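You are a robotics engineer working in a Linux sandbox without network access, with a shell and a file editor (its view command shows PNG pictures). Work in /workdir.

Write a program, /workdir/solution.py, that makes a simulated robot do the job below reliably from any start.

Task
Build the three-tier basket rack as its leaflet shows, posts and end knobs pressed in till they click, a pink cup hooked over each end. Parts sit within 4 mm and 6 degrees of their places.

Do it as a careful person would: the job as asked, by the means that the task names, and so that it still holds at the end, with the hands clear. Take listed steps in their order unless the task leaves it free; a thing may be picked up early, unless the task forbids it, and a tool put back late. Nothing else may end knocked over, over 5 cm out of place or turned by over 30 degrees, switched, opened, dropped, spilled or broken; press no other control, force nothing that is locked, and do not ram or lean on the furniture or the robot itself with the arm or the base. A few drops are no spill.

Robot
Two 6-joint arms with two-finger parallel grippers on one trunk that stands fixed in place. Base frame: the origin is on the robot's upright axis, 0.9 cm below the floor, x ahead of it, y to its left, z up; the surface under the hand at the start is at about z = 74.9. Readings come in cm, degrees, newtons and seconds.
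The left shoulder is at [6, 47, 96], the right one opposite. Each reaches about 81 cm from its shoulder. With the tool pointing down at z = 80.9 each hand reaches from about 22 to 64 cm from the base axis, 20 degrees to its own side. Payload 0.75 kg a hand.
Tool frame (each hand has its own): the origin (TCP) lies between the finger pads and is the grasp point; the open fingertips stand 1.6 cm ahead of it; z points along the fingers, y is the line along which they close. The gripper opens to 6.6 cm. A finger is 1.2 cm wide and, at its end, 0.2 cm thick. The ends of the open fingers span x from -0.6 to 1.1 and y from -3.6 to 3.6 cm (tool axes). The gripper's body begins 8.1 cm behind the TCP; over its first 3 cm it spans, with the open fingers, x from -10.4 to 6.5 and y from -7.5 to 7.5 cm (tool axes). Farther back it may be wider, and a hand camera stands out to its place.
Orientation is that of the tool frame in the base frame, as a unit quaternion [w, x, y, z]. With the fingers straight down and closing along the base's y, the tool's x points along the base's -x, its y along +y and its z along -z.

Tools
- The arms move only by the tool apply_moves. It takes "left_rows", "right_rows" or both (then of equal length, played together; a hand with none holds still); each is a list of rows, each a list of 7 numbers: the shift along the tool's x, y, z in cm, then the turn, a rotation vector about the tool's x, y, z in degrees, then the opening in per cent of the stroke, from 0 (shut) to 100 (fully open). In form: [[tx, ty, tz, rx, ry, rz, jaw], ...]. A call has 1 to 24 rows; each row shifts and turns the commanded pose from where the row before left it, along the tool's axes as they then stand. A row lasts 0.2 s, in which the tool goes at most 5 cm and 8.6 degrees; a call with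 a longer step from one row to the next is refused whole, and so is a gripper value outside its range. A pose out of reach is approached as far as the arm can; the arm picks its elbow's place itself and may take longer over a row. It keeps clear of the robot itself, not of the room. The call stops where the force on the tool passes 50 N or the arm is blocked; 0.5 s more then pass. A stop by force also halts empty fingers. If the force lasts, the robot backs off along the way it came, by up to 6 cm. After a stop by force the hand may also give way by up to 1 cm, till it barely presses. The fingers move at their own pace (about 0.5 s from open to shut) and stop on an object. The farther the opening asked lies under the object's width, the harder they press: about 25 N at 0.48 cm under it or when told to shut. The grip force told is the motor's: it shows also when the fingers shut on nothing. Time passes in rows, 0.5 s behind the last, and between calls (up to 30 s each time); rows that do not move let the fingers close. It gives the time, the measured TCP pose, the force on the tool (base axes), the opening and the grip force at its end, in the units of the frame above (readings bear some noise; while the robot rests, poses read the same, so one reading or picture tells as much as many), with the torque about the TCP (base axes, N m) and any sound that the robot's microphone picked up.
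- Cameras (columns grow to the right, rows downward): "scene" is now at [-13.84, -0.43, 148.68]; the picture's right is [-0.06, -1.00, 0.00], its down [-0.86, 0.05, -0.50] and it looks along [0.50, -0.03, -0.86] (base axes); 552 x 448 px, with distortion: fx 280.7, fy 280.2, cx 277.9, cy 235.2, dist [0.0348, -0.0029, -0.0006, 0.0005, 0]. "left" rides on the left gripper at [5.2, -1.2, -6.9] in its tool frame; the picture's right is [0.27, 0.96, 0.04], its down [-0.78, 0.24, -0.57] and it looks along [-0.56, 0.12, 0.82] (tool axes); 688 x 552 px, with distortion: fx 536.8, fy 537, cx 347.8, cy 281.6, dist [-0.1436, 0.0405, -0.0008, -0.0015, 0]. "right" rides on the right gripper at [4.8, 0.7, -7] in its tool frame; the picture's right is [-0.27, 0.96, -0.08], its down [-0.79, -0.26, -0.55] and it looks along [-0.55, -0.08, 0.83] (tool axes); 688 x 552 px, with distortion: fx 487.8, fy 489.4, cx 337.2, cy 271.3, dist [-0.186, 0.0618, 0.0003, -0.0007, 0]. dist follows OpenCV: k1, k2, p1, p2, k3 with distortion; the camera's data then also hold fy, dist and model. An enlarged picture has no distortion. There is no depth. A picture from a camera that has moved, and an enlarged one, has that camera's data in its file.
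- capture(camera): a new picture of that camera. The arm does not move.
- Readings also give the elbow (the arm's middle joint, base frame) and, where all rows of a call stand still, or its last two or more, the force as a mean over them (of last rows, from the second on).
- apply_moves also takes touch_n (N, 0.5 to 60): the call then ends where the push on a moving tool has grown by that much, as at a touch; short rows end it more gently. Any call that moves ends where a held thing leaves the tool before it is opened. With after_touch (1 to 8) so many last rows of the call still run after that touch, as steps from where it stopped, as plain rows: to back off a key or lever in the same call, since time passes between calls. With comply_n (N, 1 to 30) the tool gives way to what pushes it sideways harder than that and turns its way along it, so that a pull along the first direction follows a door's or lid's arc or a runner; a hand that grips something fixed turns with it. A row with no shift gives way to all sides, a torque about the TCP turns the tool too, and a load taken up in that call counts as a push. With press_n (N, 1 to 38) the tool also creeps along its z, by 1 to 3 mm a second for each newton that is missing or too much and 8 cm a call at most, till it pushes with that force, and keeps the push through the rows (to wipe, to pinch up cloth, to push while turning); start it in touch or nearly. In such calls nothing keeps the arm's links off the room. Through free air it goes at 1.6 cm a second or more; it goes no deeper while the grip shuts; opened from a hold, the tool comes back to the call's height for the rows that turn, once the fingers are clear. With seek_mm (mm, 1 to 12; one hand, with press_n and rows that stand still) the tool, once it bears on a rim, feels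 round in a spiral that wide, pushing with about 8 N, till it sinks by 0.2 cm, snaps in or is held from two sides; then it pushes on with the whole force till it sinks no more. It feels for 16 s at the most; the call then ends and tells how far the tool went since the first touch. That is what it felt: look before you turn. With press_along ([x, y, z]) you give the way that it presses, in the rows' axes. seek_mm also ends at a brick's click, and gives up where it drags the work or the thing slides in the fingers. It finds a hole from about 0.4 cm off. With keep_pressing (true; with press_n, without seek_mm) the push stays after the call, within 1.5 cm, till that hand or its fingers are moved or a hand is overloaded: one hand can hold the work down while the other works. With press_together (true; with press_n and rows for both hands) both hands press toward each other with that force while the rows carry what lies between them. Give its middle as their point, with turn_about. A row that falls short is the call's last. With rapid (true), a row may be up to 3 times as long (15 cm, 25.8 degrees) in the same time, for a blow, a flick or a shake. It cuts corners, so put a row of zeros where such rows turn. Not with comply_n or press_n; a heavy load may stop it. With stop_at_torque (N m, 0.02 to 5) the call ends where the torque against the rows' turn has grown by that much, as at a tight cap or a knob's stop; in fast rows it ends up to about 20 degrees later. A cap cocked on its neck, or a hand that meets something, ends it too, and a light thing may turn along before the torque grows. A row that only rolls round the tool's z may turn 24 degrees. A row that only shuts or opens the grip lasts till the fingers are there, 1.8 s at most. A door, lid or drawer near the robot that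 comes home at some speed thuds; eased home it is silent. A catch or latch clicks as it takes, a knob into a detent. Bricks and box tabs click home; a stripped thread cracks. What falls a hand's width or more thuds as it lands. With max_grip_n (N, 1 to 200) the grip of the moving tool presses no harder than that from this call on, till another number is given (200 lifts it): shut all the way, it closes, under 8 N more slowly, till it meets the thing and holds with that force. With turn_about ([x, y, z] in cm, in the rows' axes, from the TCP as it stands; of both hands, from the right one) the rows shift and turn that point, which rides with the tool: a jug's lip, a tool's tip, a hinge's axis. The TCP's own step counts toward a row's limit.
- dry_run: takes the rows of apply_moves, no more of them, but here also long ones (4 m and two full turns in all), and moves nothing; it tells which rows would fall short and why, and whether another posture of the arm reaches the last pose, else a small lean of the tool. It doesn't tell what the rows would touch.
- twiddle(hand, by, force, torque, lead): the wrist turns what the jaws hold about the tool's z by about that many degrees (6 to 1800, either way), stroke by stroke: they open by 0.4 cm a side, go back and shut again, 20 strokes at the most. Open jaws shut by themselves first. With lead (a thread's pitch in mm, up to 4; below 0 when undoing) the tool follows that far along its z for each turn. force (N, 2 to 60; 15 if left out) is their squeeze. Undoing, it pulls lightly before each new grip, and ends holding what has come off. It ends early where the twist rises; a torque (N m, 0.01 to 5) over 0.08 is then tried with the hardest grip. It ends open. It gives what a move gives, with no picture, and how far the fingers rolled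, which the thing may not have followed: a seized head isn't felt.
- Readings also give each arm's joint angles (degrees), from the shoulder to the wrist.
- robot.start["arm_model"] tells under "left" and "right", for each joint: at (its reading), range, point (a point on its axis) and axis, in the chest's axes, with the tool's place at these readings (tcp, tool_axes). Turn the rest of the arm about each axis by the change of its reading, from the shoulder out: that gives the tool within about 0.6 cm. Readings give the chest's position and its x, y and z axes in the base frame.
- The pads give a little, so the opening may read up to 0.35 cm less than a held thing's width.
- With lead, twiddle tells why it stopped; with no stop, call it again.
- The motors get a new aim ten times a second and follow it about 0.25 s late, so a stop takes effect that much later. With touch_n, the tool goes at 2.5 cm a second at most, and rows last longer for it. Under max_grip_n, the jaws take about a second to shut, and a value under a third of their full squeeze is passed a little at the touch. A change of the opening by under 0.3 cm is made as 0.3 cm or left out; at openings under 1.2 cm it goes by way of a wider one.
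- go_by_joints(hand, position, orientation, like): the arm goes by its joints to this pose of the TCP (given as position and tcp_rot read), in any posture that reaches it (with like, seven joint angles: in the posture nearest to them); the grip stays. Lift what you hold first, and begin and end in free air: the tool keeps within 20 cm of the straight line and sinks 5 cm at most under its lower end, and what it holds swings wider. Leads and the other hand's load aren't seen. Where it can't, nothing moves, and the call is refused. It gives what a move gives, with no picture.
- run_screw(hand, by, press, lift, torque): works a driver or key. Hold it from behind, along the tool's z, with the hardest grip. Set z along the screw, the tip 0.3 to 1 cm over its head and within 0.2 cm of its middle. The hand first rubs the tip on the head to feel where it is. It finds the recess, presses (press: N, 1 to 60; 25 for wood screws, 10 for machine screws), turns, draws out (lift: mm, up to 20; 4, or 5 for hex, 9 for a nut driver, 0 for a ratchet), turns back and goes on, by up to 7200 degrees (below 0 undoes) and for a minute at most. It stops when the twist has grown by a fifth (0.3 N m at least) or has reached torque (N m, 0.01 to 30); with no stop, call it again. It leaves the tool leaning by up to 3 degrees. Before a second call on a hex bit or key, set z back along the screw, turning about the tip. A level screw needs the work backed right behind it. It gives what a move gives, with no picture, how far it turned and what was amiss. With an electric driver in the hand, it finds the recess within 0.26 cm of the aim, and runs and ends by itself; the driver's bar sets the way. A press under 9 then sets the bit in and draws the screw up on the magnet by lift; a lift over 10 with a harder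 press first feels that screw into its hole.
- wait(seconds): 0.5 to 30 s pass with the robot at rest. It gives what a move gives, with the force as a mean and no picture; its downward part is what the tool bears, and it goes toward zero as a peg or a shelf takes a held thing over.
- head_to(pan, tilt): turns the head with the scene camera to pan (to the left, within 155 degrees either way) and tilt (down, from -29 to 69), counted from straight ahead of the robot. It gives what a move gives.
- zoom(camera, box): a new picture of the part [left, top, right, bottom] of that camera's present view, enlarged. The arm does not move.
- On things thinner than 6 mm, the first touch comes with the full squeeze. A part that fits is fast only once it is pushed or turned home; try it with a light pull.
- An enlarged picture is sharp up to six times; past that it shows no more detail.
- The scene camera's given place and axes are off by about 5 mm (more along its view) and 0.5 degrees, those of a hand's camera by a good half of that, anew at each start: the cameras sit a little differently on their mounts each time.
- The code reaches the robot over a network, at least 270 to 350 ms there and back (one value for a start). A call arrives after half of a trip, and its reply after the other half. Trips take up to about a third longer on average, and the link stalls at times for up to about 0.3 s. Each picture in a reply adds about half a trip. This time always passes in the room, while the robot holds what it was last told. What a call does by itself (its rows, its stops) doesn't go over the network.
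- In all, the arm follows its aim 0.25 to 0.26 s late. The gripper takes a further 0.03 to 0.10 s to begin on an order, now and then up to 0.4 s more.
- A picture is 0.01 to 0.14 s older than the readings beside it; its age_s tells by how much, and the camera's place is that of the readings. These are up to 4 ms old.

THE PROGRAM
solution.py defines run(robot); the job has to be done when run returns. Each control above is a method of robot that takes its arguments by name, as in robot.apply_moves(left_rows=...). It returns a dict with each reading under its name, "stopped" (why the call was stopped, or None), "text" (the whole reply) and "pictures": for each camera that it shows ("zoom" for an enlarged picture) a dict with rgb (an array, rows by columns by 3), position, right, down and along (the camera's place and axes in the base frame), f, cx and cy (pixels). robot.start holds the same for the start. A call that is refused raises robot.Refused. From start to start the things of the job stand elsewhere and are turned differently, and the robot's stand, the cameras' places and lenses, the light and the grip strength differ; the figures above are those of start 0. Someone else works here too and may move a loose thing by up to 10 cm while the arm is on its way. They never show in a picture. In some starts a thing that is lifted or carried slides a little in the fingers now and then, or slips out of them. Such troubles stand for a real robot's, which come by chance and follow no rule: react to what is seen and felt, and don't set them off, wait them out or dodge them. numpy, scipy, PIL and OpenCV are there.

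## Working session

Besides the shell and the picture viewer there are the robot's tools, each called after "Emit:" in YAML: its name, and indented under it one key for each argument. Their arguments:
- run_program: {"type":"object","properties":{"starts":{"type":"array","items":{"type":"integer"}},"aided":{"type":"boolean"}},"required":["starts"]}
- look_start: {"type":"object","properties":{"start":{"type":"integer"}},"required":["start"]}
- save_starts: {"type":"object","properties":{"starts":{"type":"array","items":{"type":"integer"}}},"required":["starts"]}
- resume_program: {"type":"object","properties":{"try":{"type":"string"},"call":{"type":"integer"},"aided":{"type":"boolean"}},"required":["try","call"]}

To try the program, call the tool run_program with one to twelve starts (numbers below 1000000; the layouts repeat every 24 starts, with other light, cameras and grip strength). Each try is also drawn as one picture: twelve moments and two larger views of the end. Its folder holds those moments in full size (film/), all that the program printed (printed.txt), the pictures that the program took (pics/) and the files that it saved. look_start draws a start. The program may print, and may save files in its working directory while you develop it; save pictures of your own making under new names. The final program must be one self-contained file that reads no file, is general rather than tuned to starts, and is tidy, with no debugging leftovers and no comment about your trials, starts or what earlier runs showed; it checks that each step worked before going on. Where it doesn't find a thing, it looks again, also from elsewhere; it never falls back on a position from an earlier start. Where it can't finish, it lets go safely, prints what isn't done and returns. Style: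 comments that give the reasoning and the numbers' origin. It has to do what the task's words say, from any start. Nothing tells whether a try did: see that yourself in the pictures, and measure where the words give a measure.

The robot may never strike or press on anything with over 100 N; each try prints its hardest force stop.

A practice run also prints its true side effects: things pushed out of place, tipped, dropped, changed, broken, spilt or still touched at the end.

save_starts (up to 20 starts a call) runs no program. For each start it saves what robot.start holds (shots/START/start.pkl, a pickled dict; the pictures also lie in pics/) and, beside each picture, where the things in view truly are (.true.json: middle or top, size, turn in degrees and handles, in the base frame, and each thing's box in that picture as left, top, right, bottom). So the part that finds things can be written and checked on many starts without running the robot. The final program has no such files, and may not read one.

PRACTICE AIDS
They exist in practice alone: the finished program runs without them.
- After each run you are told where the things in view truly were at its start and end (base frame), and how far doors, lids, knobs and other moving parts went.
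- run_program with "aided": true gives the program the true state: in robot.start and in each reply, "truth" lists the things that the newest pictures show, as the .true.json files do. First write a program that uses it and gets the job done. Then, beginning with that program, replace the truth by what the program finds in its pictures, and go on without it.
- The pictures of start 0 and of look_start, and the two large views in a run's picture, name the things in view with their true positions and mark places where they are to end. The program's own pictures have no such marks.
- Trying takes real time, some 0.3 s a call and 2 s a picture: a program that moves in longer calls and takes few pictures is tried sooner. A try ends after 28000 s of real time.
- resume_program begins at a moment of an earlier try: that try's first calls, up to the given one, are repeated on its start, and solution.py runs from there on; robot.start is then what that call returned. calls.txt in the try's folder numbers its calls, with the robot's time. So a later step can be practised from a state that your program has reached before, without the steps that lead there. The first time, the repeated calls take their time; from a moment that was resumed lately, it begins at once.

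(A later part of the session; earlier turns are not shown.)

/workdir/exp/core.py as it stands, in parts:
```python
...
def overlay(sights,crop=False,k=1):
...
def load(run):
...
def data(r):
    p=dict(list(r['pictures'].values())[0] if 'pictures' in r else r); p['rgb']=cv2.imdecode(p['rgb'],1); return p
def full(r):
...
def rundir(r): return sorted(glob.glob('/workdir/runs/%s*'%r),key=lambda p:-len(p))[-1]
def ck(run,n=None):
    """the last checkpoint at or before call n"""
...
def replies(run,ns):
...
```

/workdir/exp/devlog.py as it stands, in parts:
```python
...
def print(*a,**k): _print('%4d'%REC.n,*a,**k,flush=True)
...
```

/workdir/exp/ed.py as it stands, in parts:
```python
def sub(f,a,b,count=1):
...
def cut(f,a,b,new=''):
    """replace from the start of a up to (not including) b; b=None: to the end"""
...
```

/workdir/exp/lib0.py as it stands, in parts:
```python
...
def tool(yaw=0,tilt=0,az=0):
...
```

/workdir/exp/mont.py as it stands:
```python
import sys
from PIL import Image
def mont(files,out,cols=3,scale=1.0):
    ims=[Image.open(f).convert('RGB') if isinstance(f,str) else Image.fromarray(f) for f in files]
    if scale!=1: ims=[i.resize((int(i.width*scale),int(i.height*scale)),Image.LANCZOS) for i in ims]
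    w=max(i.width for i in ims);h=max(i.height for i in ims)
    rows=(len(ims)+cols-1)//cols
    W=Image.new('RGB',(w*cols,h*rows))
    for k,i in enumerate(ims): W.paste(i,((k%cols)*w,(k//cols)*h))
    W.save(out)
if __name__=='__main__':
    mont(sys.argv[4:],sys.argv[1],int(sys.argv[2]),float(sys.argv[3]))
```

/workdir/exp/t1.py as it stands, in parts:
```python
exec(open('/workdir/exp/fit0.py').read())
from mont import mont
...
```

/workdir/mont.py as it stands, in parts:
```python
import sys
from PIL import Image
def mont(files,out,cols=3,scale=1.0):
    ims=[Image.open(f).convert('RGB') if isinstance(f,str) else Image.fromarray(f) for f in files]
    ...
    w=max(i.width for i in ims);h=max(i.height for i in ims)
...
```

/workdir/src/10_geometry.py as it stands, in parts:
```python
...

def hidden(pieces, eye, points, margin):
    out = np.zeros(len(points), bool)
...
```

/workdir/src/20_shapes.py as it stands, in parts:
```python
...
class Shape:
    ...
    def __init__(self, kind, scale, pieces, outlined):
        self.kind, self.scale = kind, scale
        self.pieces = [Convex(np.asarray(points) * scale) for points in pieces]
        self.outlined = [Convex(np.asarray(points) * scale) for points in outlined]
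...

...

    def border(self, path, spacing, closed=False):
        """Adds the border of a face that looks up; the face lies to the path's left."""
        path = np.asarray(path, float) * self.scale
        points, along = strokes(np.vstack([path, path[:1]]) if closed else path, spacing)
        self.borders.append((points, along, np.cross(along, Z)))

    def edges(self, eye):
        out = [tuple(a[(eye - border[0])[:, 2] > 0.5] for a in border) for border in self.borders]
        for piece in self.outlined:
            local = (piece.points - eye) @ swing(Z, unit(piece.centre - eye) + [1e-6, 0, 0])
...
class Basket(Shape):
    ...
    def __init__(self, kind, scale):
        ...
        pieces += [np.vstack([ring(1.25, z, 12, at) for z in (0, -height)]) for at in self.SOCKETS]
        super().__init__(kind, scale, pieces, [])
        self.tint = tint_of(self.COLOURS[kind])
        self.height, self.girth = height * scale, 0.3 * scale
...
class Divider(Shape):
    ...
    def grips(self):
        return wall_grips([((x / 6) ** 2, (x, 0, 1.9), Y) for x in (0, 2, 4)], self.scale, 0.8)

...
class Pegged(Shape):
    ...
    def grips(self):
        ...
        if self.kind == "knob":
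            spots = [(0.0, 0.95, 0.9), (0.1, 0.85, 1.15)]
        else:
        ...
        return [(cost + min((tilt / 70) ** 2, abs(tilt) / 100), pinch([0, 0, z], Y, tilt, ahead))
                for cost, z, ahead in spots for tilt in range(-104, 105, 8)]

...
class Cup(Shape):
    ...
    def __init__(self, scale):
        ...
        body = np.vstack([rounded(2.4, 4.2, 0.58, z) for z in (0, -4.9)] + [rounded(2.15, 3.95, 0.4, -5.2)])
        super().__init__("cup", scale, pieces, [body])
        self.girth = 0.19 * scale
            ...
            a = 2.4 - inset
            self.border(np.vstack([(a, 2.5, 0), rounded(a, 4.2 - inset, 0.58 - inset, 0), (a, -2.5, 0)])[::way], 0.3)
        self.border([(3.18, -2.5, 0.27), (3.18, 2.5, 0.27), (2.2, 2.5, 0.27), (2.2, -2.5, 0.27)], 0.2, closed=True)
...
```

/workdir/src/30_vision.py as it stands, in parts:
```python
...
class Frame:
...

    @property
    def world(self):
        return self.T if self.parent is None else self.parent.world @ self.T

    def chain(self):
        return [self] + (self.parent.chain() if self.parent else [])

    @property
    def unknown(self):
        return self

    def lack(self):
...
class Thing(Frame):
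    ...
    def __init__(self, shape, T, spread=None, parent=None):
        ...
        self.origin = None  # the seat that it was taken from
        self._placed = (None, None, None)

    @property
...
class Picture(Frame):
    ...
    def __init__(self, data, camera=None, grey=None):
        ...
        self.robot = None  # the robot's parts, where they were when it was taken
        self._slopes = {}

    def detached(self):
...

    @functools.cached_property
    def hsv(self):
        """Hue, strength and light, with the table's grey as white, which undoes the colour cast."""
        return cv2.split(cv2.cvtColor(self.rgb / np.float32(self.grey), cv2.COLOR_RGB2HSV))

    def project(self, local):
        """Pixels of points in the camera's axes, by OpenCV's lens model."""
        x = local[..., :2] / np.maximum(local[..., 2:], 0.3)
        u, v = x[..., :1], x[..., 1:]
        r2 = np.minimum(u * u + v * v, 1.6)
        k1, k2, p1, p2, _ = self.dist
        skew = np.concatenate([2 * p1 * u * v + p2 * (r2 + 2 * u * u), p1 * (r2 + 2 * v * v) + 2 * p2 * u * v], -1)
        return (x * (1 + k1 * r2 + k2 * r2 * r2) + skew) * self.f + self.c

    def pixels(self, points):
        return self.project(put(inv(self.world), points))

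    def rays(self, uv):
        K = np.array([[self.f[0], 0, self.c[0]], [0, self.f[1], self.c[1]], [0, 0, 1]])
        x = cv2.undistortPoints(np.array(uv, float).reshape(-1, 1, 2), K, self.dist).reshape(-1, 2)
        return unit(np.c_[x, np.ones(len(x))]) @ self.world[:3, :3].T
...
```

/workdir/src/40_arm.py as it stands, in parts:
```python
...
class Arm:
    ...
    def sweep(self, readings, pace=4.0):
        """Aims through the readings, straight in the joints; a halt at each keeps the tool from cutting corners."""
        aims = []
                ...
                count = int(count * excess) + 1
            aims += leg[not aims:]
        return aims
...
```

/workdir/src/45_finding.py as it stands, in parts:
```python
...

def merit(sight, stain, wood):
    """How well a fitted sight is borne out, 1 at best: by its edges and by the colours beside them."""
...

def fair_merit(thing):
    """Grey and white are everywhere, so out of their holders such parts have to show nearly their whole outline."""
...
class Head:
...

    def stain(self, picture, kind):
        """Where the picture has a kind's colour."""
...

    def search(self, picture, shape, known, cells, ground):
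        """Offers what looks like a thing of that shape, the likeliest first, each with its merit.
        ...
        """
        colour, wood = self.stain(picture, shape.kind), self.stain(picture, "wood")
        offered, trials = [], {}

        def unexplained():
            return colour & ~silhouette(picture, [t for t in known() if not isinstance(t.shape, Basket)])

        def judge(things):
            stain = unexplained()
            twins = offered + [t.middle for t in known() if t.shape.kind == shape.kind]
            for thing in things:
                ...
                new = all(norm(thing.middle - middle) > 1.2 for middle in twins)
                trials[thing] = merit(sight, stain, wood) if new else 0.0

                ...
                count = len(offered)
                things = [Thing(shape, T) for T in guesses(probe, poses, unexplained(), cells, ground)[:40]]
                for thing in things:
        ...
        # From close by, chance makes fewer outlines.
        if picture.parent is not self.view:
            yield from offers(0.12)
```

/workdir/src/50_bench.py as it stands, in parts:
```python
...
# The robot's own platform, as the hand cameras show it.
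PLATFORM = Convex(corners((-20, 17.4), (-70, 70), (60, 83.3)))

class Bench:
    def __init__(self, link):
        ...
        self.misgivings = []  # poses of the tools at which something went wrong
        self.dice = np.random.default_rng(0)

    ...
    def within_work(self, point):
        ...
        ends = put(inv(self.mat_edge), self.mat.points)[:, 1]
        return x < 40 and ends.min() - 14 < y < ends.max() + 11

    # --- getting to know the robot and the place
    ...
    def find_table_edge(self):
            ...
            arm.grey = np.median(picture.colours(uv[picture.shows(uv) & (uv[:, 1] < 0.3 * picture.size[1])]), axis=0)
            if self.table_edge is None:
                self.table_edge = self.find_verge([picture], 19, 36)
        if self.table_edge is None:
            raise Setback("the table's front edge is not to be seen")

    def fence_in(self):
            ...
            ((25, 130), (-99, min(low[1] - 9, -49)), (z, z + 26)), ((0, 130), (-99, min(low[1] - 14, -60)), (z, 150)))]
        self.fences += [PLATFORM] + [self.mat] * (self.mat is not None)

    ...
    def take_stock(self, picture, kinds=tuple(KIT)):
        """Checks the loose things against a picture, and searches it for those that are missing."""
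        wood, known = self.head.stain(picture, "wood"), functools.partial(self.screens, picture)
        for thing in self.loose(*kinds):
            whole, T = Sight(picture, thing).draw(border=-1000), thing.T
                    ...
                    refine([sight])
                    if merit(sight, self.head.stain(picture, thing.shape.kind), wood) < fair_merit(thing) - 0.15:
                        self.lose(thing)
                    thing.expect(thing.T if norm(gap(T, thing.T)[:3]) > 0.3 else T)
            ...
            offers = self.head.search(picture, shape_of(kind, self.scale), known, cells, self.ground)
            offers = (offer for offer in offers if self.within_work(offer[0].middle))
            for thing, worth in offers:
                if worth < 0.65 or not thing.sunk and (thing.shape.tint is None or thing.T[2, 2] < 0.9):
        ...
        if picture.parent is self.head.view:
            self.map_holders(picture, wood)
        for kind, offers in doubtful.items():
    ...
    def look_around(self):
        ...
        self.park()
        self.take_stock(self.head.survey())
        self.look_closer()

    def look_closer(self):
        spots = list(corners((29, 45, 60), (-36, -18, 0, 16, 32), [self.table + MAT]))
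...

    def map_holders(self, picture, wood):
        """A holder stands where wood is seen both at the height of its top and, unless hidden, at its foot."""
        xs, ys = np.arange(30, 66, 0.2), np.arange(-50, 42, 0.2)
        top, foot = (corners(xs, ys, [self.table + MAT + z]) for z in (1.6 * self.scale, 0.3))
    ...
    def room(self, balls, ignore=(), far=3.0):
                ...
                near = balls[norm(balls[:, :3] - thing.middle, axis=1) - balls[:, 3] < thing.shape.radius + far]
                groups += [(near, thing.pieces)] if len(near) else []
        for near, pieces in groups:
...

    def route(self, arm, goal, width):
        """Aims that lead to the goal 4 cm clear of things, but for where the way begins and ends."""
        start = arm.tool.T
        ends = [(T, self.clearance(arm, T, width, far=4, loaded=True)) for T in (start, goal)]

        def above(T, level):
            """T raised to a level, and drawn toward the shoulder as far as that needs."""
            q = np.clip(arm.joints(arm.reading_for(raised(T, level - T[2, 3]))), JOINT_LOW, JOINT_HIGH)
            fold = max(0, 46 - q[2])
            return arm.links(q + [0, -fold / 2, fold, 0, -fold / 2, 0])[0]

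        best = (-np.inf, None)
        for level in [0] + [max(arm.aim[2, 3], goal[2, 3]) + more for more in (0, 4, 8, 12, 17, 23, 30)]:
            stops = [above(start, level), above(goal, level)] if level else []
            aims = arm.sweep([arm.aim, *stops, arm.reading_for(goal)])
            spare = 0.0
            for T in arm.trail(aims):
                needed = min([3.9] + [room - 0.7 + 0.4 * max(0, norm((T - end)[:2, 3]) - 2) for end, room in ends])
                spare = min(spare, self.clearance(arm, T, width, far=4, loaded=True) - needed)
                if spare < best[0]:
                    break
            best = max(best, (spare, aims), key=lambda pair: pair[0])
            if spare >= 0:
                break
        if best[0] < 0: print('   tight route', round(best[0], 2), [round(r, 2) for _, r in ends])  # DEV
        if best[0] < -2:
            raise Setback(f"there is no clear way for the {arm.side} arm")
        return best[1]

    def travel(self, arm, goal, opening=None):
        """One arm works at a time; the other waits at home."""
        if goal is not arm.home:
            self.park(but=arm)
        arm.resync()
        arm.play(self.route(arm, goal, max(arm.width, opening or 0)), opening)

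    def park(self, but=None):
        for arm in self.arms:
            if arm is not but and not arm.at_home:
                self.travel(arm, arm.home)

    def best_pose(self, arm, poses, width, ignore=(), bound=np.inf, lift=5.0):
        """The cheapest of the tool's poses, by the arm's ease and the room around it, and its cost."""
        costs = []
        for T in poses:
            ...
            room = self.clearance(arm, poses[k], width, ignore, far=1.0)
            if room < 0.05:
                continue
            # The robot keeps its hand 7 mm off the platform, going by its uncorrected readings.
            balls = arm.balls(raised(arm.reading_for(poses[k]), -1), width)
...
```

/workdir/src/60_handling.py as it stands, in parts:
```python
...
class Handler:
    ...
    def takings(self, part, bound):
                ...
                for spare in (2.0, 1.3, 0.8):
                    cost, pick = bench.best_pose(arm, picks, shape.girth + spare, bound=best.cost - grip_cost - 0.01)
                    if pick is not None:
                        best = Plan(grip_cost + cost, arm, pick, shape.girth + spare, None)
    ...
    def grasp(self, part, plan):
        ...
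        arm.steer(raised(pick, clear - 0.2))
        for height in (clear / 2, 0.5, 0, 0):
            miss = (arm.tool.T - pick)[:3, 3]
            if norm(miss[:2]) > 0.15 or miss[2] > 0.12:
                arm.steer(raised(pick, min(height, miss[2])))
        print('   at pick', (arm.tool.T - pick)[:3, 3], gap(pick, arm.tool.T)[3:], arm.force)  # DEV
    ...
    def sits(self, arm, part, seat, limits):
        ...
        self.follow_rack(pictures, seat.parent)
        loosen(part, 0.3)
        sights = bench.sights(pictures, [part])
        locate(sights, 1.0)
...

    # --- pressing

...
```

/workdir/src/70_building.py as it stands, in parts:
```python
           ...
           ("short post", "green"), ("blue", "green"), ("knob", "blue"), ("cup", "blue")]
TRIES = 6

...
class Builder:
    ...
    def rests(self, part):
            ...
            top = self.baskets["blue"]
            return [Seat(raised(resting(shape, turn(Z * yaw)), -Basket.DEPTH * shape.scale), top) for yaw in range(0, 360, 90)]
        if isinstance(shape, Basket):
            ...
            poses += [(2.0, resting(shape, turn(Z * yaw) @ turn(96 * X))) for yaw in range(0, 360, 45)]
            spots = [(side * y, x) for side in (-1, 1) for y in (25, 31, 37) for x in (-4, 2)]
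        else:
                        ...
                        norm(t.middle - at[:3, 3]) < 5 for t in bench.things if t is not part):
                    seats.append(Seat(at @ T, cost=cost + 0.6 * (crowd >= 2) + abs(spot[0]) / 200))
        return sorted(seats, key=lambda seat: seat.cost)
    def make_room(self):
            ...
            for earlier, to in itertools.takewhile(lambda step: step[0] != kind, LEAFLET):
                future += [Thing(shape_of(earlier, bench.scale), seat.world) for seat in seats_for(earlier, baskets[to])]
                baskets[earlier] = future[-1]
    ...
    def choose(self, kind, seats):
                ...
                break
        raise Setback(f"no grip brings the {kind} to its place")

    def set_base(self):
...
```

```bash
cd /workdir && python3 exp/pics.py 015_start6 244,257,258,263,554,555,969,970 3 .62; python3 exp/calls.py 015_start6 246 256 | cut -c1-130
```

```text
246 r 3 [ 0.07  0.04  0.5  -0.01  0.12 -0.07] [28.33, -1.93, 82.37] [0.9, 3.1, 3.9] 0.18 29.8  
247 r 2 [-0.05  0.18  0.23 -0.16  0.05 -0.03] [28.31, -1.97, 81.89] [-1.7, -2.4, 4.3] 0.18 29.9  
248 r 2 [-0.09  0.23 -0.06 -0.13 -0.08  0.02] [28.18, -1.93, 81.7] [-7.0, -16.1, 2.2] 0.18 30.3  
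249 r 2 [-0.17  0.11  0.46 -0.07 -0.03 -0.05] [28.3, -1.79, 81.32] [-7.5, -15.1, 2.2] 0.18 30.3  
250 r 2 [ 0.08 -0.14  0.57  0.2   0.16 -0.01] [28.4, -1.6, 81.14] [0.9, 4.1, 4.8] 0.18 29.5  
251 r 4 [ 0.27 -0.33  1.14  0.44  0.18 -0.14] [28.2, -2.07, 79.92] [2.5, 4.4, 5.1] 0.18 30.5  
252 r 4 [-0.29  0.53  0.72 -0.5  -0.3  -0.03] [28.24, -1.97, 78.95] [-6.9, -11.9, 3.6] 0.18 30.0  
253 r 3 [-0.05  0.15  0.69 -0.    0.03 -0.05] [28.35, -1.85, 78.22] [-7.6, -14.5, 4.1] 0.18 30.2  
254 r 3 [0. 0. 0. 0. 0. 0.] [28.51, -1.78, 78.17] [-8.8, -15.8, 3.1] 2.28 0.1  
255 r 5 [-0.26  0.08 -4.35 -1.37 -1.07  0.41] [28.45, -2.01, 80.35] [-1.1, -1.6, -7.5] 2.28 0.1  
256 r 5 [-0.09 -0.04 -3.26 -0.35 -0.23 -0.13] [28.49, -1.75, 83.78] [1.5, 4.7, -7.0] 2.28 0.0  
```

View /tmp/m.png

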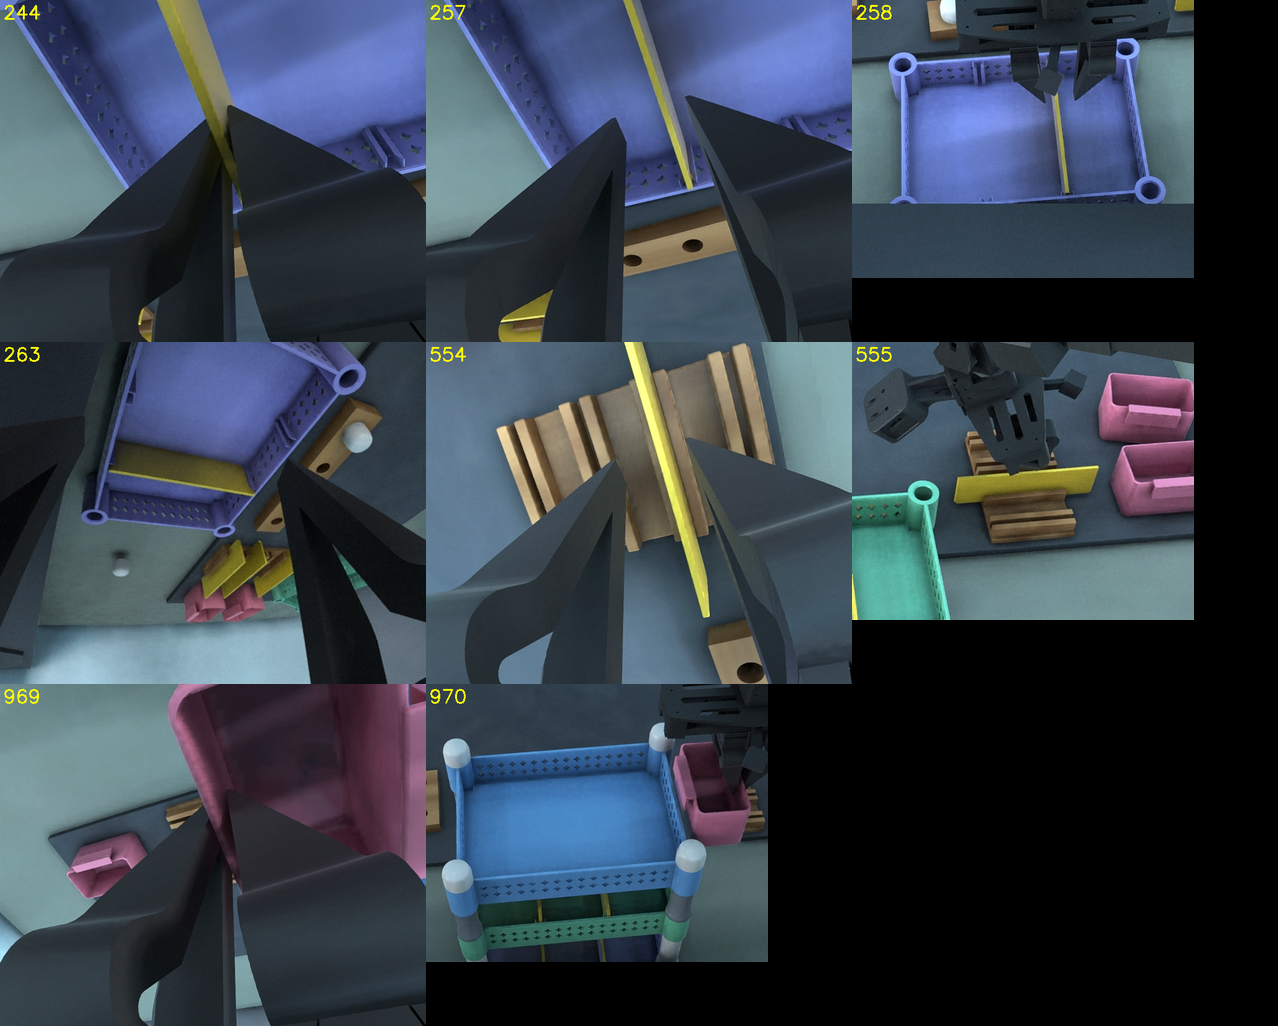

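```bash
cd /workdir && cat > /tmp/t.py <<'E'
import sys,re; sys.path[:0]=['/workdir','/workdir/exp']
from core import *
v=np.array([[float(x) for x in re.search(r'\[(.*?)\]',l).group(1).split()] for f in glob.glob('runs/01[45]*/log.txt') for l in open(f) if 'at pick' in l])
print(len(v),'z',np.percentile(v[:,2],[0,5,25,50,75,95,100]),'xy',np.percentile(norm(v[:,:2],axis=1),[50,90,100]))
b=ck('015_start6',960); B=b.bench; arm=B.arms[1]; H=b.handler
cup=min(B.loose('cup'),key=lambda t:t.middle[0])
r=replies('015_start6',[956,957,962,969,970]); ims=[]
def pics(a,z):
    b.link.state=a; arm.refresh()
    return [Picture(a['pictures']['right'],arm.camera,arm.grey),Picture(z['pictures']['zoom'],B.head.view,B.head.grey)]
p=pics(r[0],r[1]); loosen(cup,.4); s=B.sights(p,[cup]); locate(s,1); print([x.support for x in s]); ims+=[overlay([x],400) for x in s]
b.link.state=r[2]; arm.refresh(); cup.expect(inv(arm.tool.T)@cup.T); cup.parent=arm.tool
p=pics(r[3],r[4]); cup.expect(cup.T,[.3,.3,.3,2,2,2]); s=B.sights(p,[cup]); locate(s,1); print([x.support for x in s]); ims+=[overlay([x],400) for x in s]
mont(ims,'/tmp/m.png',2,1)
E
python3 /tmp/t.py
```

```text
138 z [-0.4  -0.26 -0.12 -0.03  0.03  0.09  0.38] xy [0.09 0.14 0.24]
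checkpoint 953Traceback (most recent call last):
  File "/tmp/t.py", line 11, in <module>
    p=pics(r[0],r[1]); loosen(cup,.4); s=B.sights(p,[cup]); locate(s,1); print([x.support for x in s]); ims+=[overlay([x],400) for x in s]
  File "/tmp/t.py", line 9, in pics
    b.link.state=a; arm.refresh()
                    ~~~~~~~~~~~^^
  File "SRC", line 893, in refresh
  File "SRC", line 877, in width
KeyError: 'right_width'
```

View /tmp/m.png

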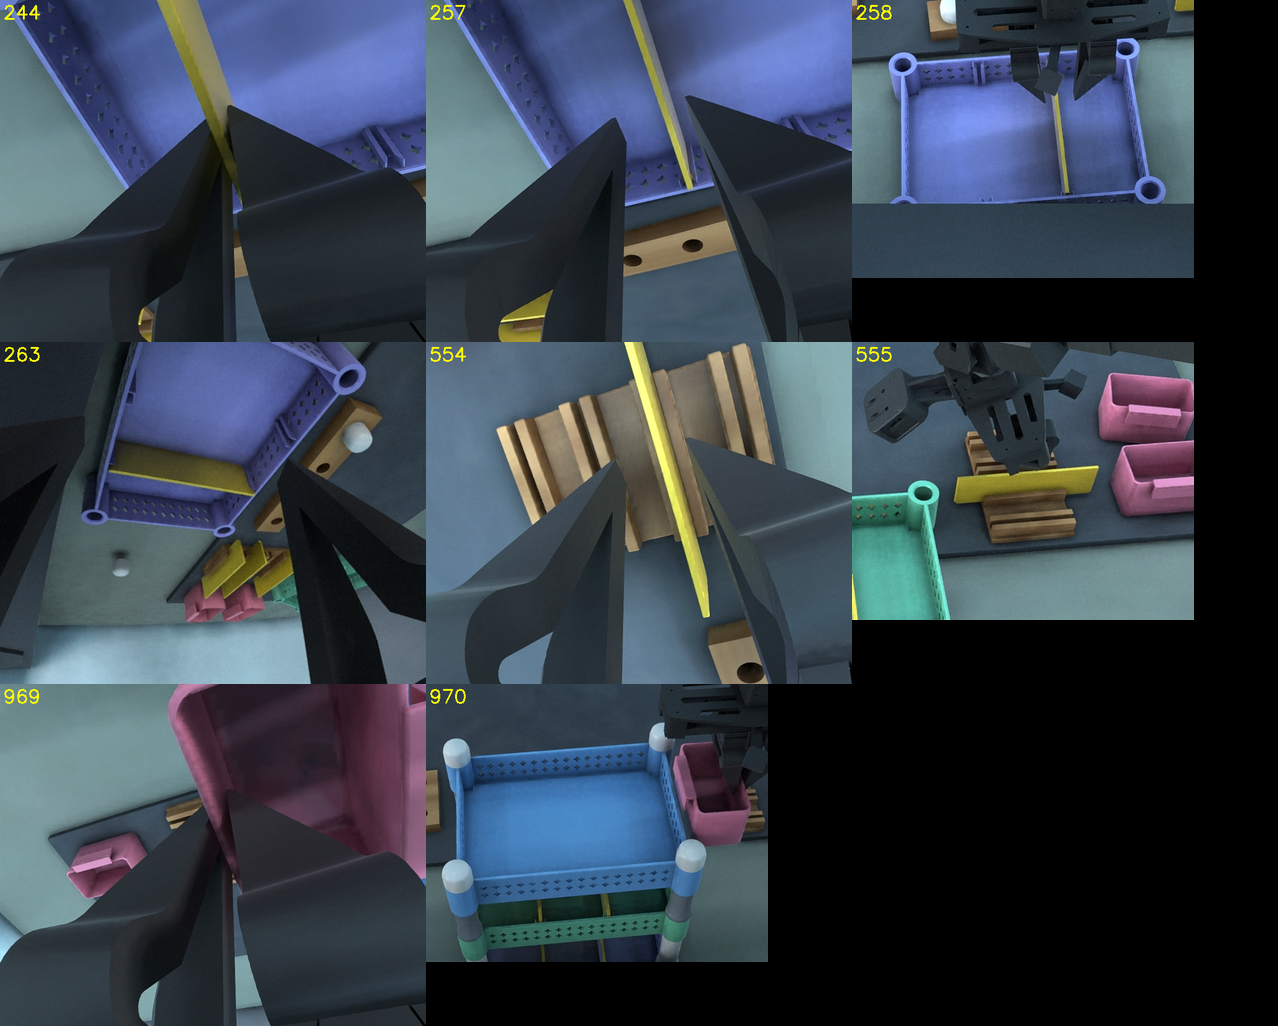

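```bash
cd /workdir && cat >> exp/core.py <<'E'
def at(b,run,ns):
    """pictures of calls ns, with the builder's arms set to the last readings before the last of them"""
    f=open(rundir(run)+'/rec.pkl','rb'); out=[]; B=b.bench
    for n in range(max(ns)+1):
        x=pickle.load(f)[2]
        if 'left_position' in x: b.link.state=x
        if n in ns and x.get('pictures'):
            k,p=list(full(x)['pictures'].items())[0]
            a={'left':B.arms[0],'right':B.arms[1]}.get(k)
            out.append(Picture(p,a.camera,a.grey) if a else Picture(p,B.head.view,B.head.grey))
    for a in B.arms: a.refresh()
    return out
E
cat > /tmp/t.py <<'E'
import sys,re; sys.path[:0]=['/workdir','/workdir/exp']
from core import *
run='015_start6'; b=ck(run,960); B=b.bench; arm=B.arms[1]; H=b.handler
cup=min(B.loose('cup'),key=lambda t:t.middle[0]); ims=[]
p=at(b,run,[956,957]); loosen(cup,.4); s=B.sights(p,[cup]); locate(s,1); print([x.support for x in s]); ims+=[overlay([x],400) for x in s]
at(b,run,[962]); cup.expect(inv(arm.tool.T)@cup.T); cup.parent=arm.tool
p=at(b,run,[969,970]); cup.expect(cup.T,[.3,.3,.3,2,2,2]); s=B.sights(p,[cup]); locate(s,1); print([x.support for x in s]); ims+=[overlay([x],400) for x in s]
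for x in s:
    T=cup.T.copy(); locate([x],1); print(x.support,(cup.world-arm.tool.T@T)[:3,3]); cup.T=T
mont(ims,'/tmp/m.png',2,1)
E
python3 /tmp/t.py
```

```text
checkpoint 953
[0.9642994403839111]
[0.043036554008722305]
0.03796413913369179 [-0.  0. -0.]
```

View /tmp/m.png

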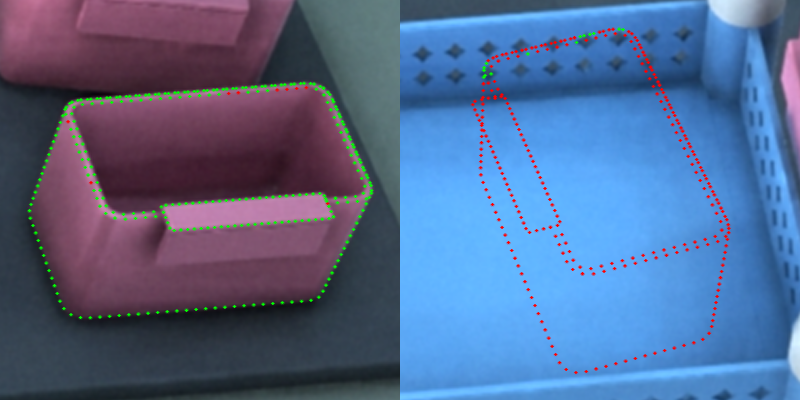

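```bash
cd /workdir && sed -i "s/cup=min(/cup=max(/" /tmp/t.py && python3 /tmp/t.py
```

```text
checkpoint 953
[0.6682099103927612, 0.8197802901268005]
[0.667881429195404, 0.5276381969451904]
0.673477828502655 [-0.    0.01  0.1 ]
0.5438503623008728 [-0.07 -0.02 -0.02]
```

View /tmp/m.png

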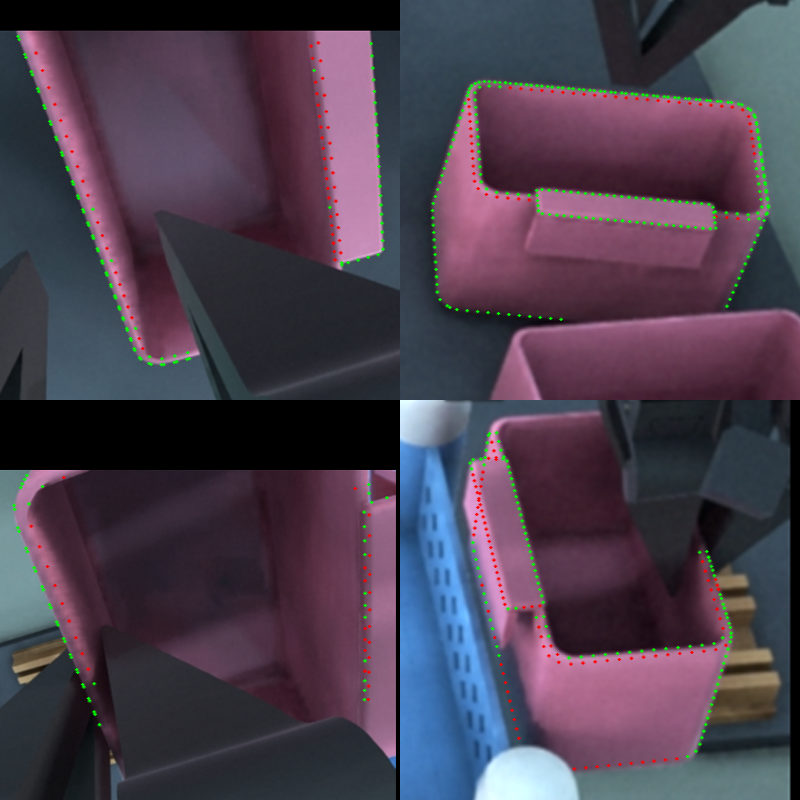

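```bash
cd /workdir && cat > /tmp/t.py <<'E'
import glob,re,json,numpy as np
for f in sorted(glob.glob('runs/015*/log.txt')):
    out=[];cur=None
    for l in open(f):
        if 'PRESS' in l: cur=[l.split()[2][0]]; out.append(cur)
        elif ' press [' in l:
            a=re.findall(r'\[(.*?)\]',l); cur[1:]=[round(float(a[1].split()[2])), round(float(np.hypot(*map(float,a[0].split()[:2]))),1)]
    if out: print(f[5:16],' '.join(''.join(map(str,c[:2]))+'/'+str(c[2] if len(c)>2 else '') for c in out))
names={}
for f in glob.glob('shots/*/**/*.true.json',recursive=True):
    d=json.load(open(f)); d=d if isinstance(d,list) else d.get('things',d)
    for t in d:
        p=t.get('middle') or t.get('top')
        if not re.search('rack basket|divider|hanging cup|post$|end knob',t['name']) and p[0]<48 and abs(p[1])<56: names.setdefault(t['name'],set()).add((round(p[0]),round(p[1])))
for k,v in names.items(): print(k,len(v),sorted(v)[:8])
E
python3 /tmp/t.py; ls shots | wc -l
```

```text
015_start11 l19/0.1 l15/0.1 r/
015_start18 l/ r/ r/ l/ l/ l12/0.1 r/ r15/0.1 r23/0.2 r23/0.2 l22/0.1 l25/0.1
015_start2/ l31/0.1 l24/0.2 r24/0.1 r24/0.0 l19/0.2 l20/0.1 r30/0.0 r26/0.0 r28/0.1 r28/0.1 l26/0.1
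015_start6/ l/ l21/0.1 r16/0.2 r28/0.1 l18/0.1 l/ r19/0.1 r16/0.2 l28/0.1 l28/0.1 r24/0.1 r29/0.1
27
```

```bash
cd /workdir && ls shots/0 shots/0/pics; cat > /tmp/t.py <<'E'
import sys; sys.path[:0]=['/workdir','/workdir/exp']
from core import *
ims=[]
for d in sorted(glob.glob('runs/015*'))+sorted(glob.glob('runs/009*')):
    f=open(d+'/rec.pkl','rb')
    for n in range(60):
        x=pickle.load(f)
        if x[0]=='capture' and x[1]['camera']=='scene': break
    else: continue
    p=Picture(full(x[2])['pictures']['scene'])
    xs,ys=np.arange(50,18,-.2),np.arange(60,-60,-.2)
    im=np.clip(p.colours(p.pixels(corners(xs,ys,[74])).reshape(len(xs),len(ys),2))*1.4,0,255).astype(np.uint8)
    for y in (45,35,-35,-45): im[::6,int((60-y)*5)]=(255,0,0)
    im[int((50-35)*5),::6]=(255,0,0)
    ims.append(im)
mont(ims,'/tmp/m.png',2,.9)
E
python3 /tmp/t.py
```

```text
shots/0:
pics
start.pkl

shots/0/pics:
000_left.json
000_left.png
000_left.true.json
000_right.json
000_right.png
000_right.true.json
000_scene.json
000_scene.png
000_scene.true.json
```

View /tmp/m.png

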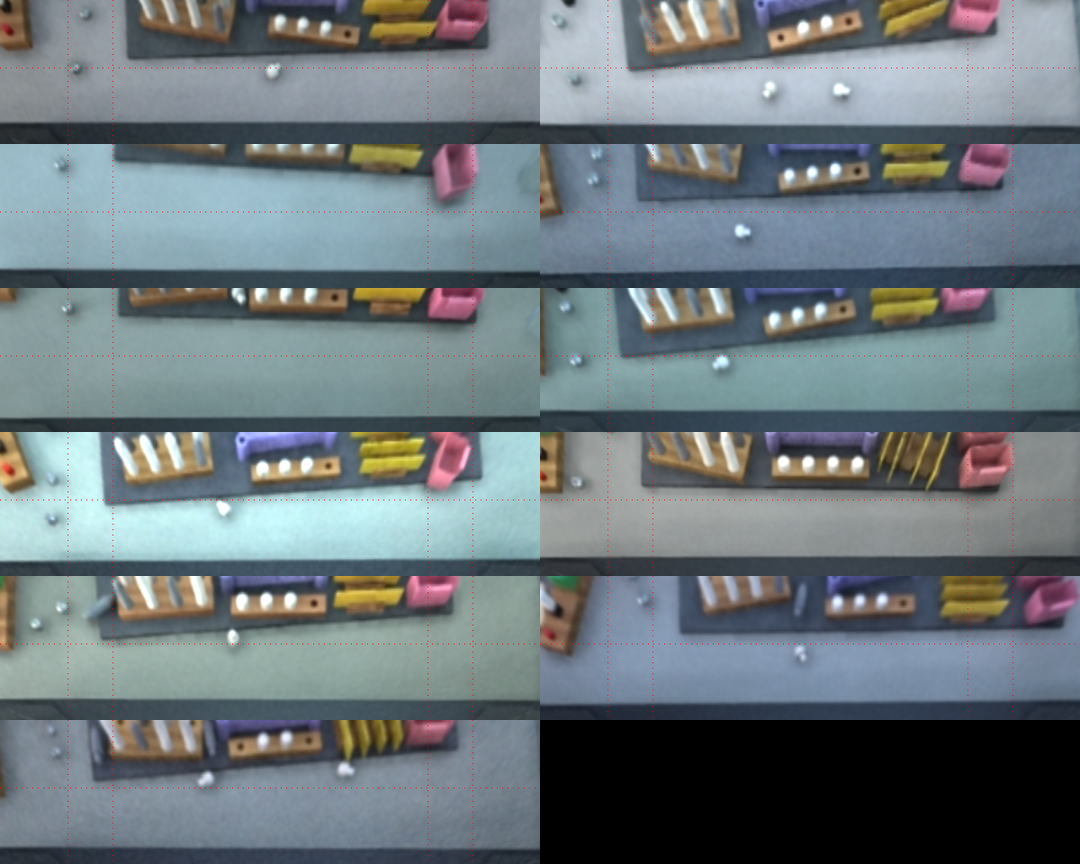

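```bash
cd /workdir && cat exp/ed.py && cat > /tmp/p.py <<'E'
import sys; sys.path.insert(0,'/workdir/exp')
from ed import *
# --- shapes
sub('20','''    def border(self, path, spacing, closed=False):
        """Adds the border of a face that looks up; the face lies to the path's left."""
        path = np.asarray(path, float) * self.scale
        points, along = strokes(np.vstack([path, path[:1]]) if closed else path, spacing)
        self.borders.append((points, along, np.cross(along, Z)))

    def edges(self, eye):
        out = [tuple(a[(eye - border[0])[:, 2] > 0.5] for a in border) for border in self.borders]
''','''    @functools.cached_property
    def columns(self):
        """The pieces with all the space below them."""
        return tuple(Convex(np.vstack([piece.points, piece.points - 25 * Z])) for piece in self.pieces)

    def border(self, path, spacing, closed=False, blunt=False):
        """Adds the border of a face that looks up; the face lies to the path's left.

        A blunt border shows only where the camera looks over it and cannot see the wall below it.
        """
        path = np.asarray(path, float) * self.scale
        points, along = strokes(np.vstack([path, path[:1]]) if closed else path, spacing)
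        self.borders.append((points, along, np.cross(along, Z), blunt))

    def edges(self, eye):
        out = []
        for points, along, outward, blunt in self.borders:
            keep = ((eye - points)[:, 2] > 0.5) & ~(blunt & (((eye - points) * outward).sum(1) > 0))
            out.append((points[keep], along[keep], outward[keep]))
''')
sub('20','''        self.pieces = [Convex(np.asarray(points) * scale) for points in pieces]''','''        self.pieces = tuple(Convex(np.asarray(points) * scale) for points in pieces)''')
sub('20','''        super().__init__(kind, scale, pieces, [])
        self.tint = tint_of(self.COLOURS''','''        pieces += [corners((x - 0.5, x + 0.5), (6.2 * side, 6.9 * side), (-4, -0.1))
                   for x in self.SLOTS for side in (-1, 1)]
        super().__init__(kind, scale, pieces, [])
        self.tint = tint_of(self.COLOURS''')
sub('20',"for x in (0, 2, 4)], self.scale, 0.8)","for x in (0, 2, 4)], self.scale, 0.55)")
sub('20',"spots = [(0.0, 0.95, 0.9), (0.1, 0.85, 1.15)]","spots = [(0.0, 0.95, 0.9), (0.1, 0.85, 1.15), (0.15, 1.15, 1.05)]")
sub('20',"for tilt in range(-104, 105, 8)]","for tilt in range(-128, 129, 8)]")
sub('20','''        super().__init__("cup", scale, pieces, [body])''','''        super().__init__("cup", scale, pieces, [body, pieces[-1]])''')
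sub('20','''            self.border(np.vstack([(a, 2.5, 0), rounded(a, 4.2 - inset, 0.58 - inset, 0), (a, -2.5, 0)])[::way], 0.3)''',
'''            rim = np.vstack([(a, 2.5, 0), rounded(a, 4.2 - inset, 0.58 - inset, 0), (a, -2.5, 0)])
            self.border(rim[::way], 0.25, blunt=True)''')
sub('10','''def hidden(pieces''','''@functools.lru_cache(maxsize=100)
def placed(pieces, numbers):
    return [piece.at(np.reshape(numbers, (4, 4))) for piece in pieces]


def hidden(pieces''')
cut('30','        self._placed = (None, None, None)\n','    @property\n    def middle','''
    @property
    def pieces(self):
        return placed(self.shape.pieces, tuple(self.world.flat))

    @property
    def bulk(self):
        """What the hands keep off. They come and go from above, so they must not get under a tier."""
        return placed(self.shape.columns if self.fitted else self.shape.pieces, tuple(self.world.flat))

''')
sub('30',"        self._slopes = {}\n","        self.stains, self._slopes = {}, {}\n")
# --- arm
sub('40','''straight in the joints; a halt at each keeps the tool from cutting corners."""''','''straight in the joints."""''')
sub('40',"aims += leg[not aims:]","aims += leg[1:]")
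# --- finding
cut('45','def merit(sight','def fair_merit','')
cut('45','    def stain(self','    def search','''    def stain(self, picture, kind, shaded=False):
        """Where the picture has a kind's colour. White is told from the table only where it is not shaded."""
        key = self.hues.get(kind, (kind, shaded))
        if key not in picture.stains:
            hue, strength, light = picture.hsv
            if kind in self.hues:
                mask = ((hue - key[0]) % 360 < key[1] - key[0]) & (strength > 0.2) & (strength * light > 0.2)
            elif kind == "short post":
                mask = (strength < 0.3) & (light > (0.3 if shaded else 0.4)) & (light < 1.3)
            else:
                mask = (strength < 0.23) & (light > (0.72 if shaded else 1.15))
            picture.stains[key] = mask
        return picture.stains[key]

    def merit(self, sight, stain):
        """How well a fitted sight is borne out, 1 at best: by its edges and by the colours beside them."""
        picture, thing, shape = sight.picture, sight.thing, sight.thing.shape
        if sight.count < 20:
            return 0.0
        if isinstance(shape, Pegged) and thing.sunk:
            foot = picture.pixels(put(thing.world, ring(1.7 * shape.scale, 0)))
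            if share_in(self.stain(picture, "wood"), foot) < 0.2:
                return 0.0
        inside = min(1.0, share_in(stain, sight.uv - 2.5 * sight.normal) / (0.5 if shape.tint is None else 0.7))
        # White that runs on beyond a knob's outline belongs to its peg, or to some other thing.
        spill = share_in(self.stain(picture, "knob"), sight.uv + 4 * sight.normal) if shape.kind == "knob" else 0.0
        return sight.support * inside - 0.7 * spill

''')
sub('45','''        colour, wood = self.stain(picture, shape.kind), self.stain(picture, "wood")
        offered, trials = [], {}

        def unexplained():
            return colour & ~silhouette(picture, [t for t in known() if not isinstance(t.shape, Basket)])

        def judge(things):
            stain = unexplained()
''','''        close_by = picture.parent is not self.view
        offered, trials = [], {}

        def unexplained():
            """Its colour outside known things, as it is asked of a loose thing and of one in its holder."""
            free = ~silhouette(picture, [t for t in known() if not isinstance(t.shape, Basket)])
            return [free & self.stain(picture, shape.kind, shaded) for shaded in (close_by, True)]

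        def judge(things):
            stains = unexplained()
''')
sub('45',"merit(sight, stain, wood) if new","self.merit(sight, stains[thing.sunk]) if new")
sub('45',"guesses(probe, poses, unexplained(), cells","guesses(probe, poses, unexplained()[sunk], cells")
sub('45',"        if picture.parent is not self.view:\n            yield","        if close_by:\n            yield")
# --- bench
sub('50','''PLATFORM = Convex(corners((-20, 17.4), (-70, 70), (60, 83.3)))''','''PLATFORM = Convex(corners((-20, 17.4), (-70, 70), (80, 83.3)))''')
sub('50',"self.fences += [PLATFORM] + [self.mat]","self.fences += [Convex(np.vstack([PLATFORM.points, PLATFORM.points - 20 * Z]))]\n        self.fences += [self.mat]")
sub('50','''        return x < 40 and ends.min() - 14 < y < ends.max() + 11
''','''        fenced = any(fence.distance(np.array([*point[:2], self.table + 12])) < 0 for fence in self.fences)
        return x < 40 and ends.min() - 14 < y < ends.max() + 11 and not (fenced and x > 22)
''')
sub('50','''        if self.table_edge is None:
            raise Setback("the table's front edge is not to be seen")
''','''        if self.table_edge is None:
            # The table reaches at least as far as the scene camera sees it over the platform.
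            horizon = self.head.view.at_height(self.head.view.pixels(PLATFORM.points.max(0) * [1, 0, 1]), self.table)
            self.table_edge = pose(horizon[0])
''')
sub('50','''        wood, known = self.head.stain(picture, "wood"), functools.partial(self.screens, picture)
''','''        known = functools.partial(self.screens, picture)
''')
sub('50','''                    if merit(sight, self.head.stain(picture, thing.shape.kind), wood) < fair_merit(thing) - 0.15:
''','''                    stain = self.head.stain(picture, thing.shape.kind, shaded=True)
                    if self.head.merit(sight, stain) < 0.72 * fair_merit(thing):
''')
sub('50','''            offers = (offer for offer in offers if self.within_work(offer[0].middle))
''','''            offers = ((thing, worth) for thing, worth in offers if self.within_work(thing.middle)
                      and all(norm(thing.middle - spot) > 3 for spot in self.suspects))
''')
sub('50',"self.map_holders(picture, wood)","self.map_holders(picture)")
sub('50','''    def map_holders(self, picture, wood):''','''    def map_holders(self, picture):''')
sub('50','''        xs, ys = np.arange(30, 66, 0.2)''','''        wood = self.head.stain(picture, "wood")
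        xs, ys = np.arange(30, 66, 0.2)''')
sub('50','''        self.dice = np''','''        self.suspects = []  # places where something may have been taken for a part
        self.dice = np''')
sub('50','''        self.take_stock(self.head.survey())
        self.look_closer()
''','''        self.take_stock(self.head.survey())
        self.look_closer()
        self.suspects = []
''')
sub('50',"groups += [(near, thing.pieces)]","groups += [(near, thing.bulk)]")
cut('50','    def route(self','    def travel','''    def route(self, arm, goal, width):
        """Aims that lead to the goal 4 cm clear of things, but for where the way begins and ends."""
        room_at = functools.partial(self.clearance, arm, width=width, far=4, loaded=True)
        ends = [(T, room_at(T)) for T in (arm.tool.T, goal)]
        least = min(0.1, ends[0][1] - 0.4)

        def climb(reading, level):
            """Readings straight up to a level, drawn toward the shoulder as far as that needs, with a halt there."""
            out, rise = [], level - reading[2, 3]
            for height in np.linspace(0, rise, int(rise / 3.9) + 2)[1:]:
                q = np.clip(arm.joints(raised(reading, height)), JOINT_LOW, JOINT_HIGH)
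                fold = max(0, 46 - q[2])
                out.append(arm.links(q + [0, -fold / 2, fold, 0, -fold / 2, 0])[0])
            return out + out[-1:]

        def needed(T):
            return min([3.9] + [room - np.clip(room / 2, 0.2, 0.7) + 0.4 * max(0, norm((T - end)[:2, 3]) - 2)
                                for end, room in ends])

        last, best = arm.reading_for(goal), (-2.5, None, None)
        for level in [0] + [max(arm.aim[2, 3], last[2, 3]) + more for more in (0, 4, 8, 12, 17, 23, 30)]:
            stops = climb(arm.aim, level) + climb(last, level)[::-1] if level else []
            aims, rooms, spare = arm.sweep([arm.aim, *stops, last]), [ends[0][1]], 0.0
            for T in arm.trail(aims):
                rooms.append(room_at(T))
                spare = min(spare, rooms[-1] - needed(T)) if rooms[-1] > least else -np.inf
                if spare <= best[0]:
                    break
            else:
                best = (spare, aims, rooms)
            if spare >= 0:
                break
        spare, aims, rooms = best
        if spare < -0.6: print('   tight route', round(spare, 2), [round(r, 2) for _, r in ends])  # DEV
        if aims is None:
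            raise Setback(f"there is no clear way for the {arm.side} arm")
        # Within 2 cm of things the arm goes at a third of its pace.
        return [aim for k, (a, b) in enumerate(zip([arm.aim] + aims, aims))
                for aim in (between(a, b, 1.4) if min(rooms[k:k + 2]) < 2 else [b])]

''')
sub('50','''    def best_pose(self, arm, poses, width, ignore=(), bound=np.inf, lift=5.0):
        """The cheapest of the tool's poses, by the arm's ease and the room around it, and its cost."""
''','''    def best_pose(self, arm, poses, width, ignore=(), bound=np.inf, lift=5.0, taking=None):
        """The cheapest of the tool's poses, by the arm's ease and the room around it, and its cost."""
''')
sub('50','''            if room < 0.05:
                continue
''','''            if taking and room > 0.05:
                # On their way in the fingertips may pass close over a holder, but must not catch on it.
                room = min(room, 2 * self.clearance(arm, poses[k], taking.shape.girth, [taking], far=0.5))
            if room < 0.05:
                continue
''')
# --- handling
sub('60','''                    cost, pick = bench.best_pose(arm, picks, shape.girth + spare, bound=best.cost - grip_cost - 0.01)
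''','''                    cost, pick = bench.best_pose(arm, picks, shape.girth + spare, bound=best.cost - grip_cost - 0.01,
                                                 taking=part)
''')
sub('60','''        for height in (clear / 2, 0.5, 0, 0):
            miss = (arm.tool.T - pick)[:3, 3]
            if norm(miss[:2]) > 0.15 or miss[2] > 0.12:
''','''        # Each step sideways also lets the arm sink a little, so the last ones aim a shade too high.
        for height in (clear / 2, 0.7, 0.25, 0.08, 0.03):
            miss = (arm.tool.T - pick)[:3, 3]
            if norm(miss[:2]) > (0.15 if miss[2] > -0.05 else 0.3) or miss[2] > 0.15:
''')
cut('60','''        loosen(part, 0.3)
        sights = bench.sights(pictures, [part])''','''    # --- pressing''','''        released = part.T
        # A seat that guides the part has most likely taken it; else it lies about where it was let go.
        for guided in (True, False)[not seat.entry:]:
            if guided:
                part.expect(nearest_like(part.shape, seat.world, released), [0.12, 0.12, 0.15, 1, 1, 1])
            else:
                loosen(part, 0.3)
            sights = bench.sights(pictures, [part])
            locate(sights, 1.0)
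            print('   seated', guided, gap(nearest_like(part.shape, seat.world, part.world), part.world), [(round(s.support, 2), s.count) for s in sights])  # DEV
            seen = support(sights) > (0.72 if guided else 0.6)
            part.expect(part.T if seen else released)
            if seen and (off() <= limits).all():
                return True
        if not bench.study(part, pictures[1]):
            bench.lose(part)
            return False
        return (off() <= limits).all()

''')
# --- building
sub('70','''            return [Seat(raised(resting(shape, turn(Z * yaw)), -Basket.DEPTH * shape.scale), top) for yaw in range(0, 360, 90)]''',
'''            floor = -Basket.DEPTH * shape.scale
            return [Seat(raised(resting(shape, turn(Z * yaw)), floor), top) for yaw in range(0, 360, 90)]''')
sub('70','''                future += [Thing(shape_of(earlier, bench.scale), seat.world) for seat in seats_for(earlier, baskets[to])]''',
'''                shape = shape_of(earlier, bench.scale)
                future += [Thing(shape, seat.world) for seat in seats_for(earlier, baskets[to])]''')
sub('70',"for y in (25, 31, 37) for x in (-4, 2)]","for y in (26, 31.5, 37) for x in (-4, 1.5)]")
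sub('70',"+ abs(spot[0]) / 200))","+ abs(abs(spot[0]) - 33) / 25))")
sub('70','''                break
        raise Setback(f"no grip''','''                break
        # What no grip takes may be no part at all, so the next search passes it over.
        for part in self.bench.loose(kind):
            self.bench.lose(part)
            self.bench.suspects.append(part.middle)
        raise Setback(f"no grip''')
sub('70','TRIES = 6','TRIES = 8')
E
python3 /tmp/p.py && ./mk && python3 exp/lint.py; grep -n "PLATFORM" src/*.py | cut -c1-170
```

```text
def sub(f,a,b,count=1):
    import glob
    p=glob.glob('/workdir/src/%s*'%f)[0]; s=open(p).read()
    assert s.count(a)>=1,('missing',f,a[:70])
    assert count!=1 or s.count(a)==1,('ambiguous',f,a[:70])
    open(p,'w').write(s.replace(a,b))
def cut(f,a,b,new=''):
    """replace from the start of a up to (not including) b; b=None: to the end"""
    import glob
    p=glob.glob('/workdir/src/%s*'%f)[0]; s=open(p).read()
    assert s.count(a)==1,('start',f,a[:70],s.count(a))
    i=s.index(a); j=len(s) if b is None else s.index(b,i+1)
    open(p,'w').write(s[:i]+new+s[j:])
src/50_bench.py:8:PLATFORM = Convex(corners((-20, 17.4), (-70, 70), (80, 83.3)))
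src/50_bench.py:199:            horizon = self.head.view.at_height(self.head.view.pixels(PLATFORM.points.max(0) * [1, 0, 1]), self.table)
src/50_bench.py:213:        self.fences += [Convex(np.vstack([PLATFORM.points, PLATFORM.points - 20 * Z]))]
src/50_bench.py:221:            picture.robot = [Thing(Shape("platform", 1.0, [PLATFORM.points], []), pose())]
src/50_bench.py:468:            room = min(room, (PLATFORM.distance(balls[:, :3]) - balls[:, 3]).min() - 0.7)
src/70_building.py:109:        before = max(2, PLATFORM.points[:, 0].max() + 3.5 - bench.table_edge[0, 3])
```

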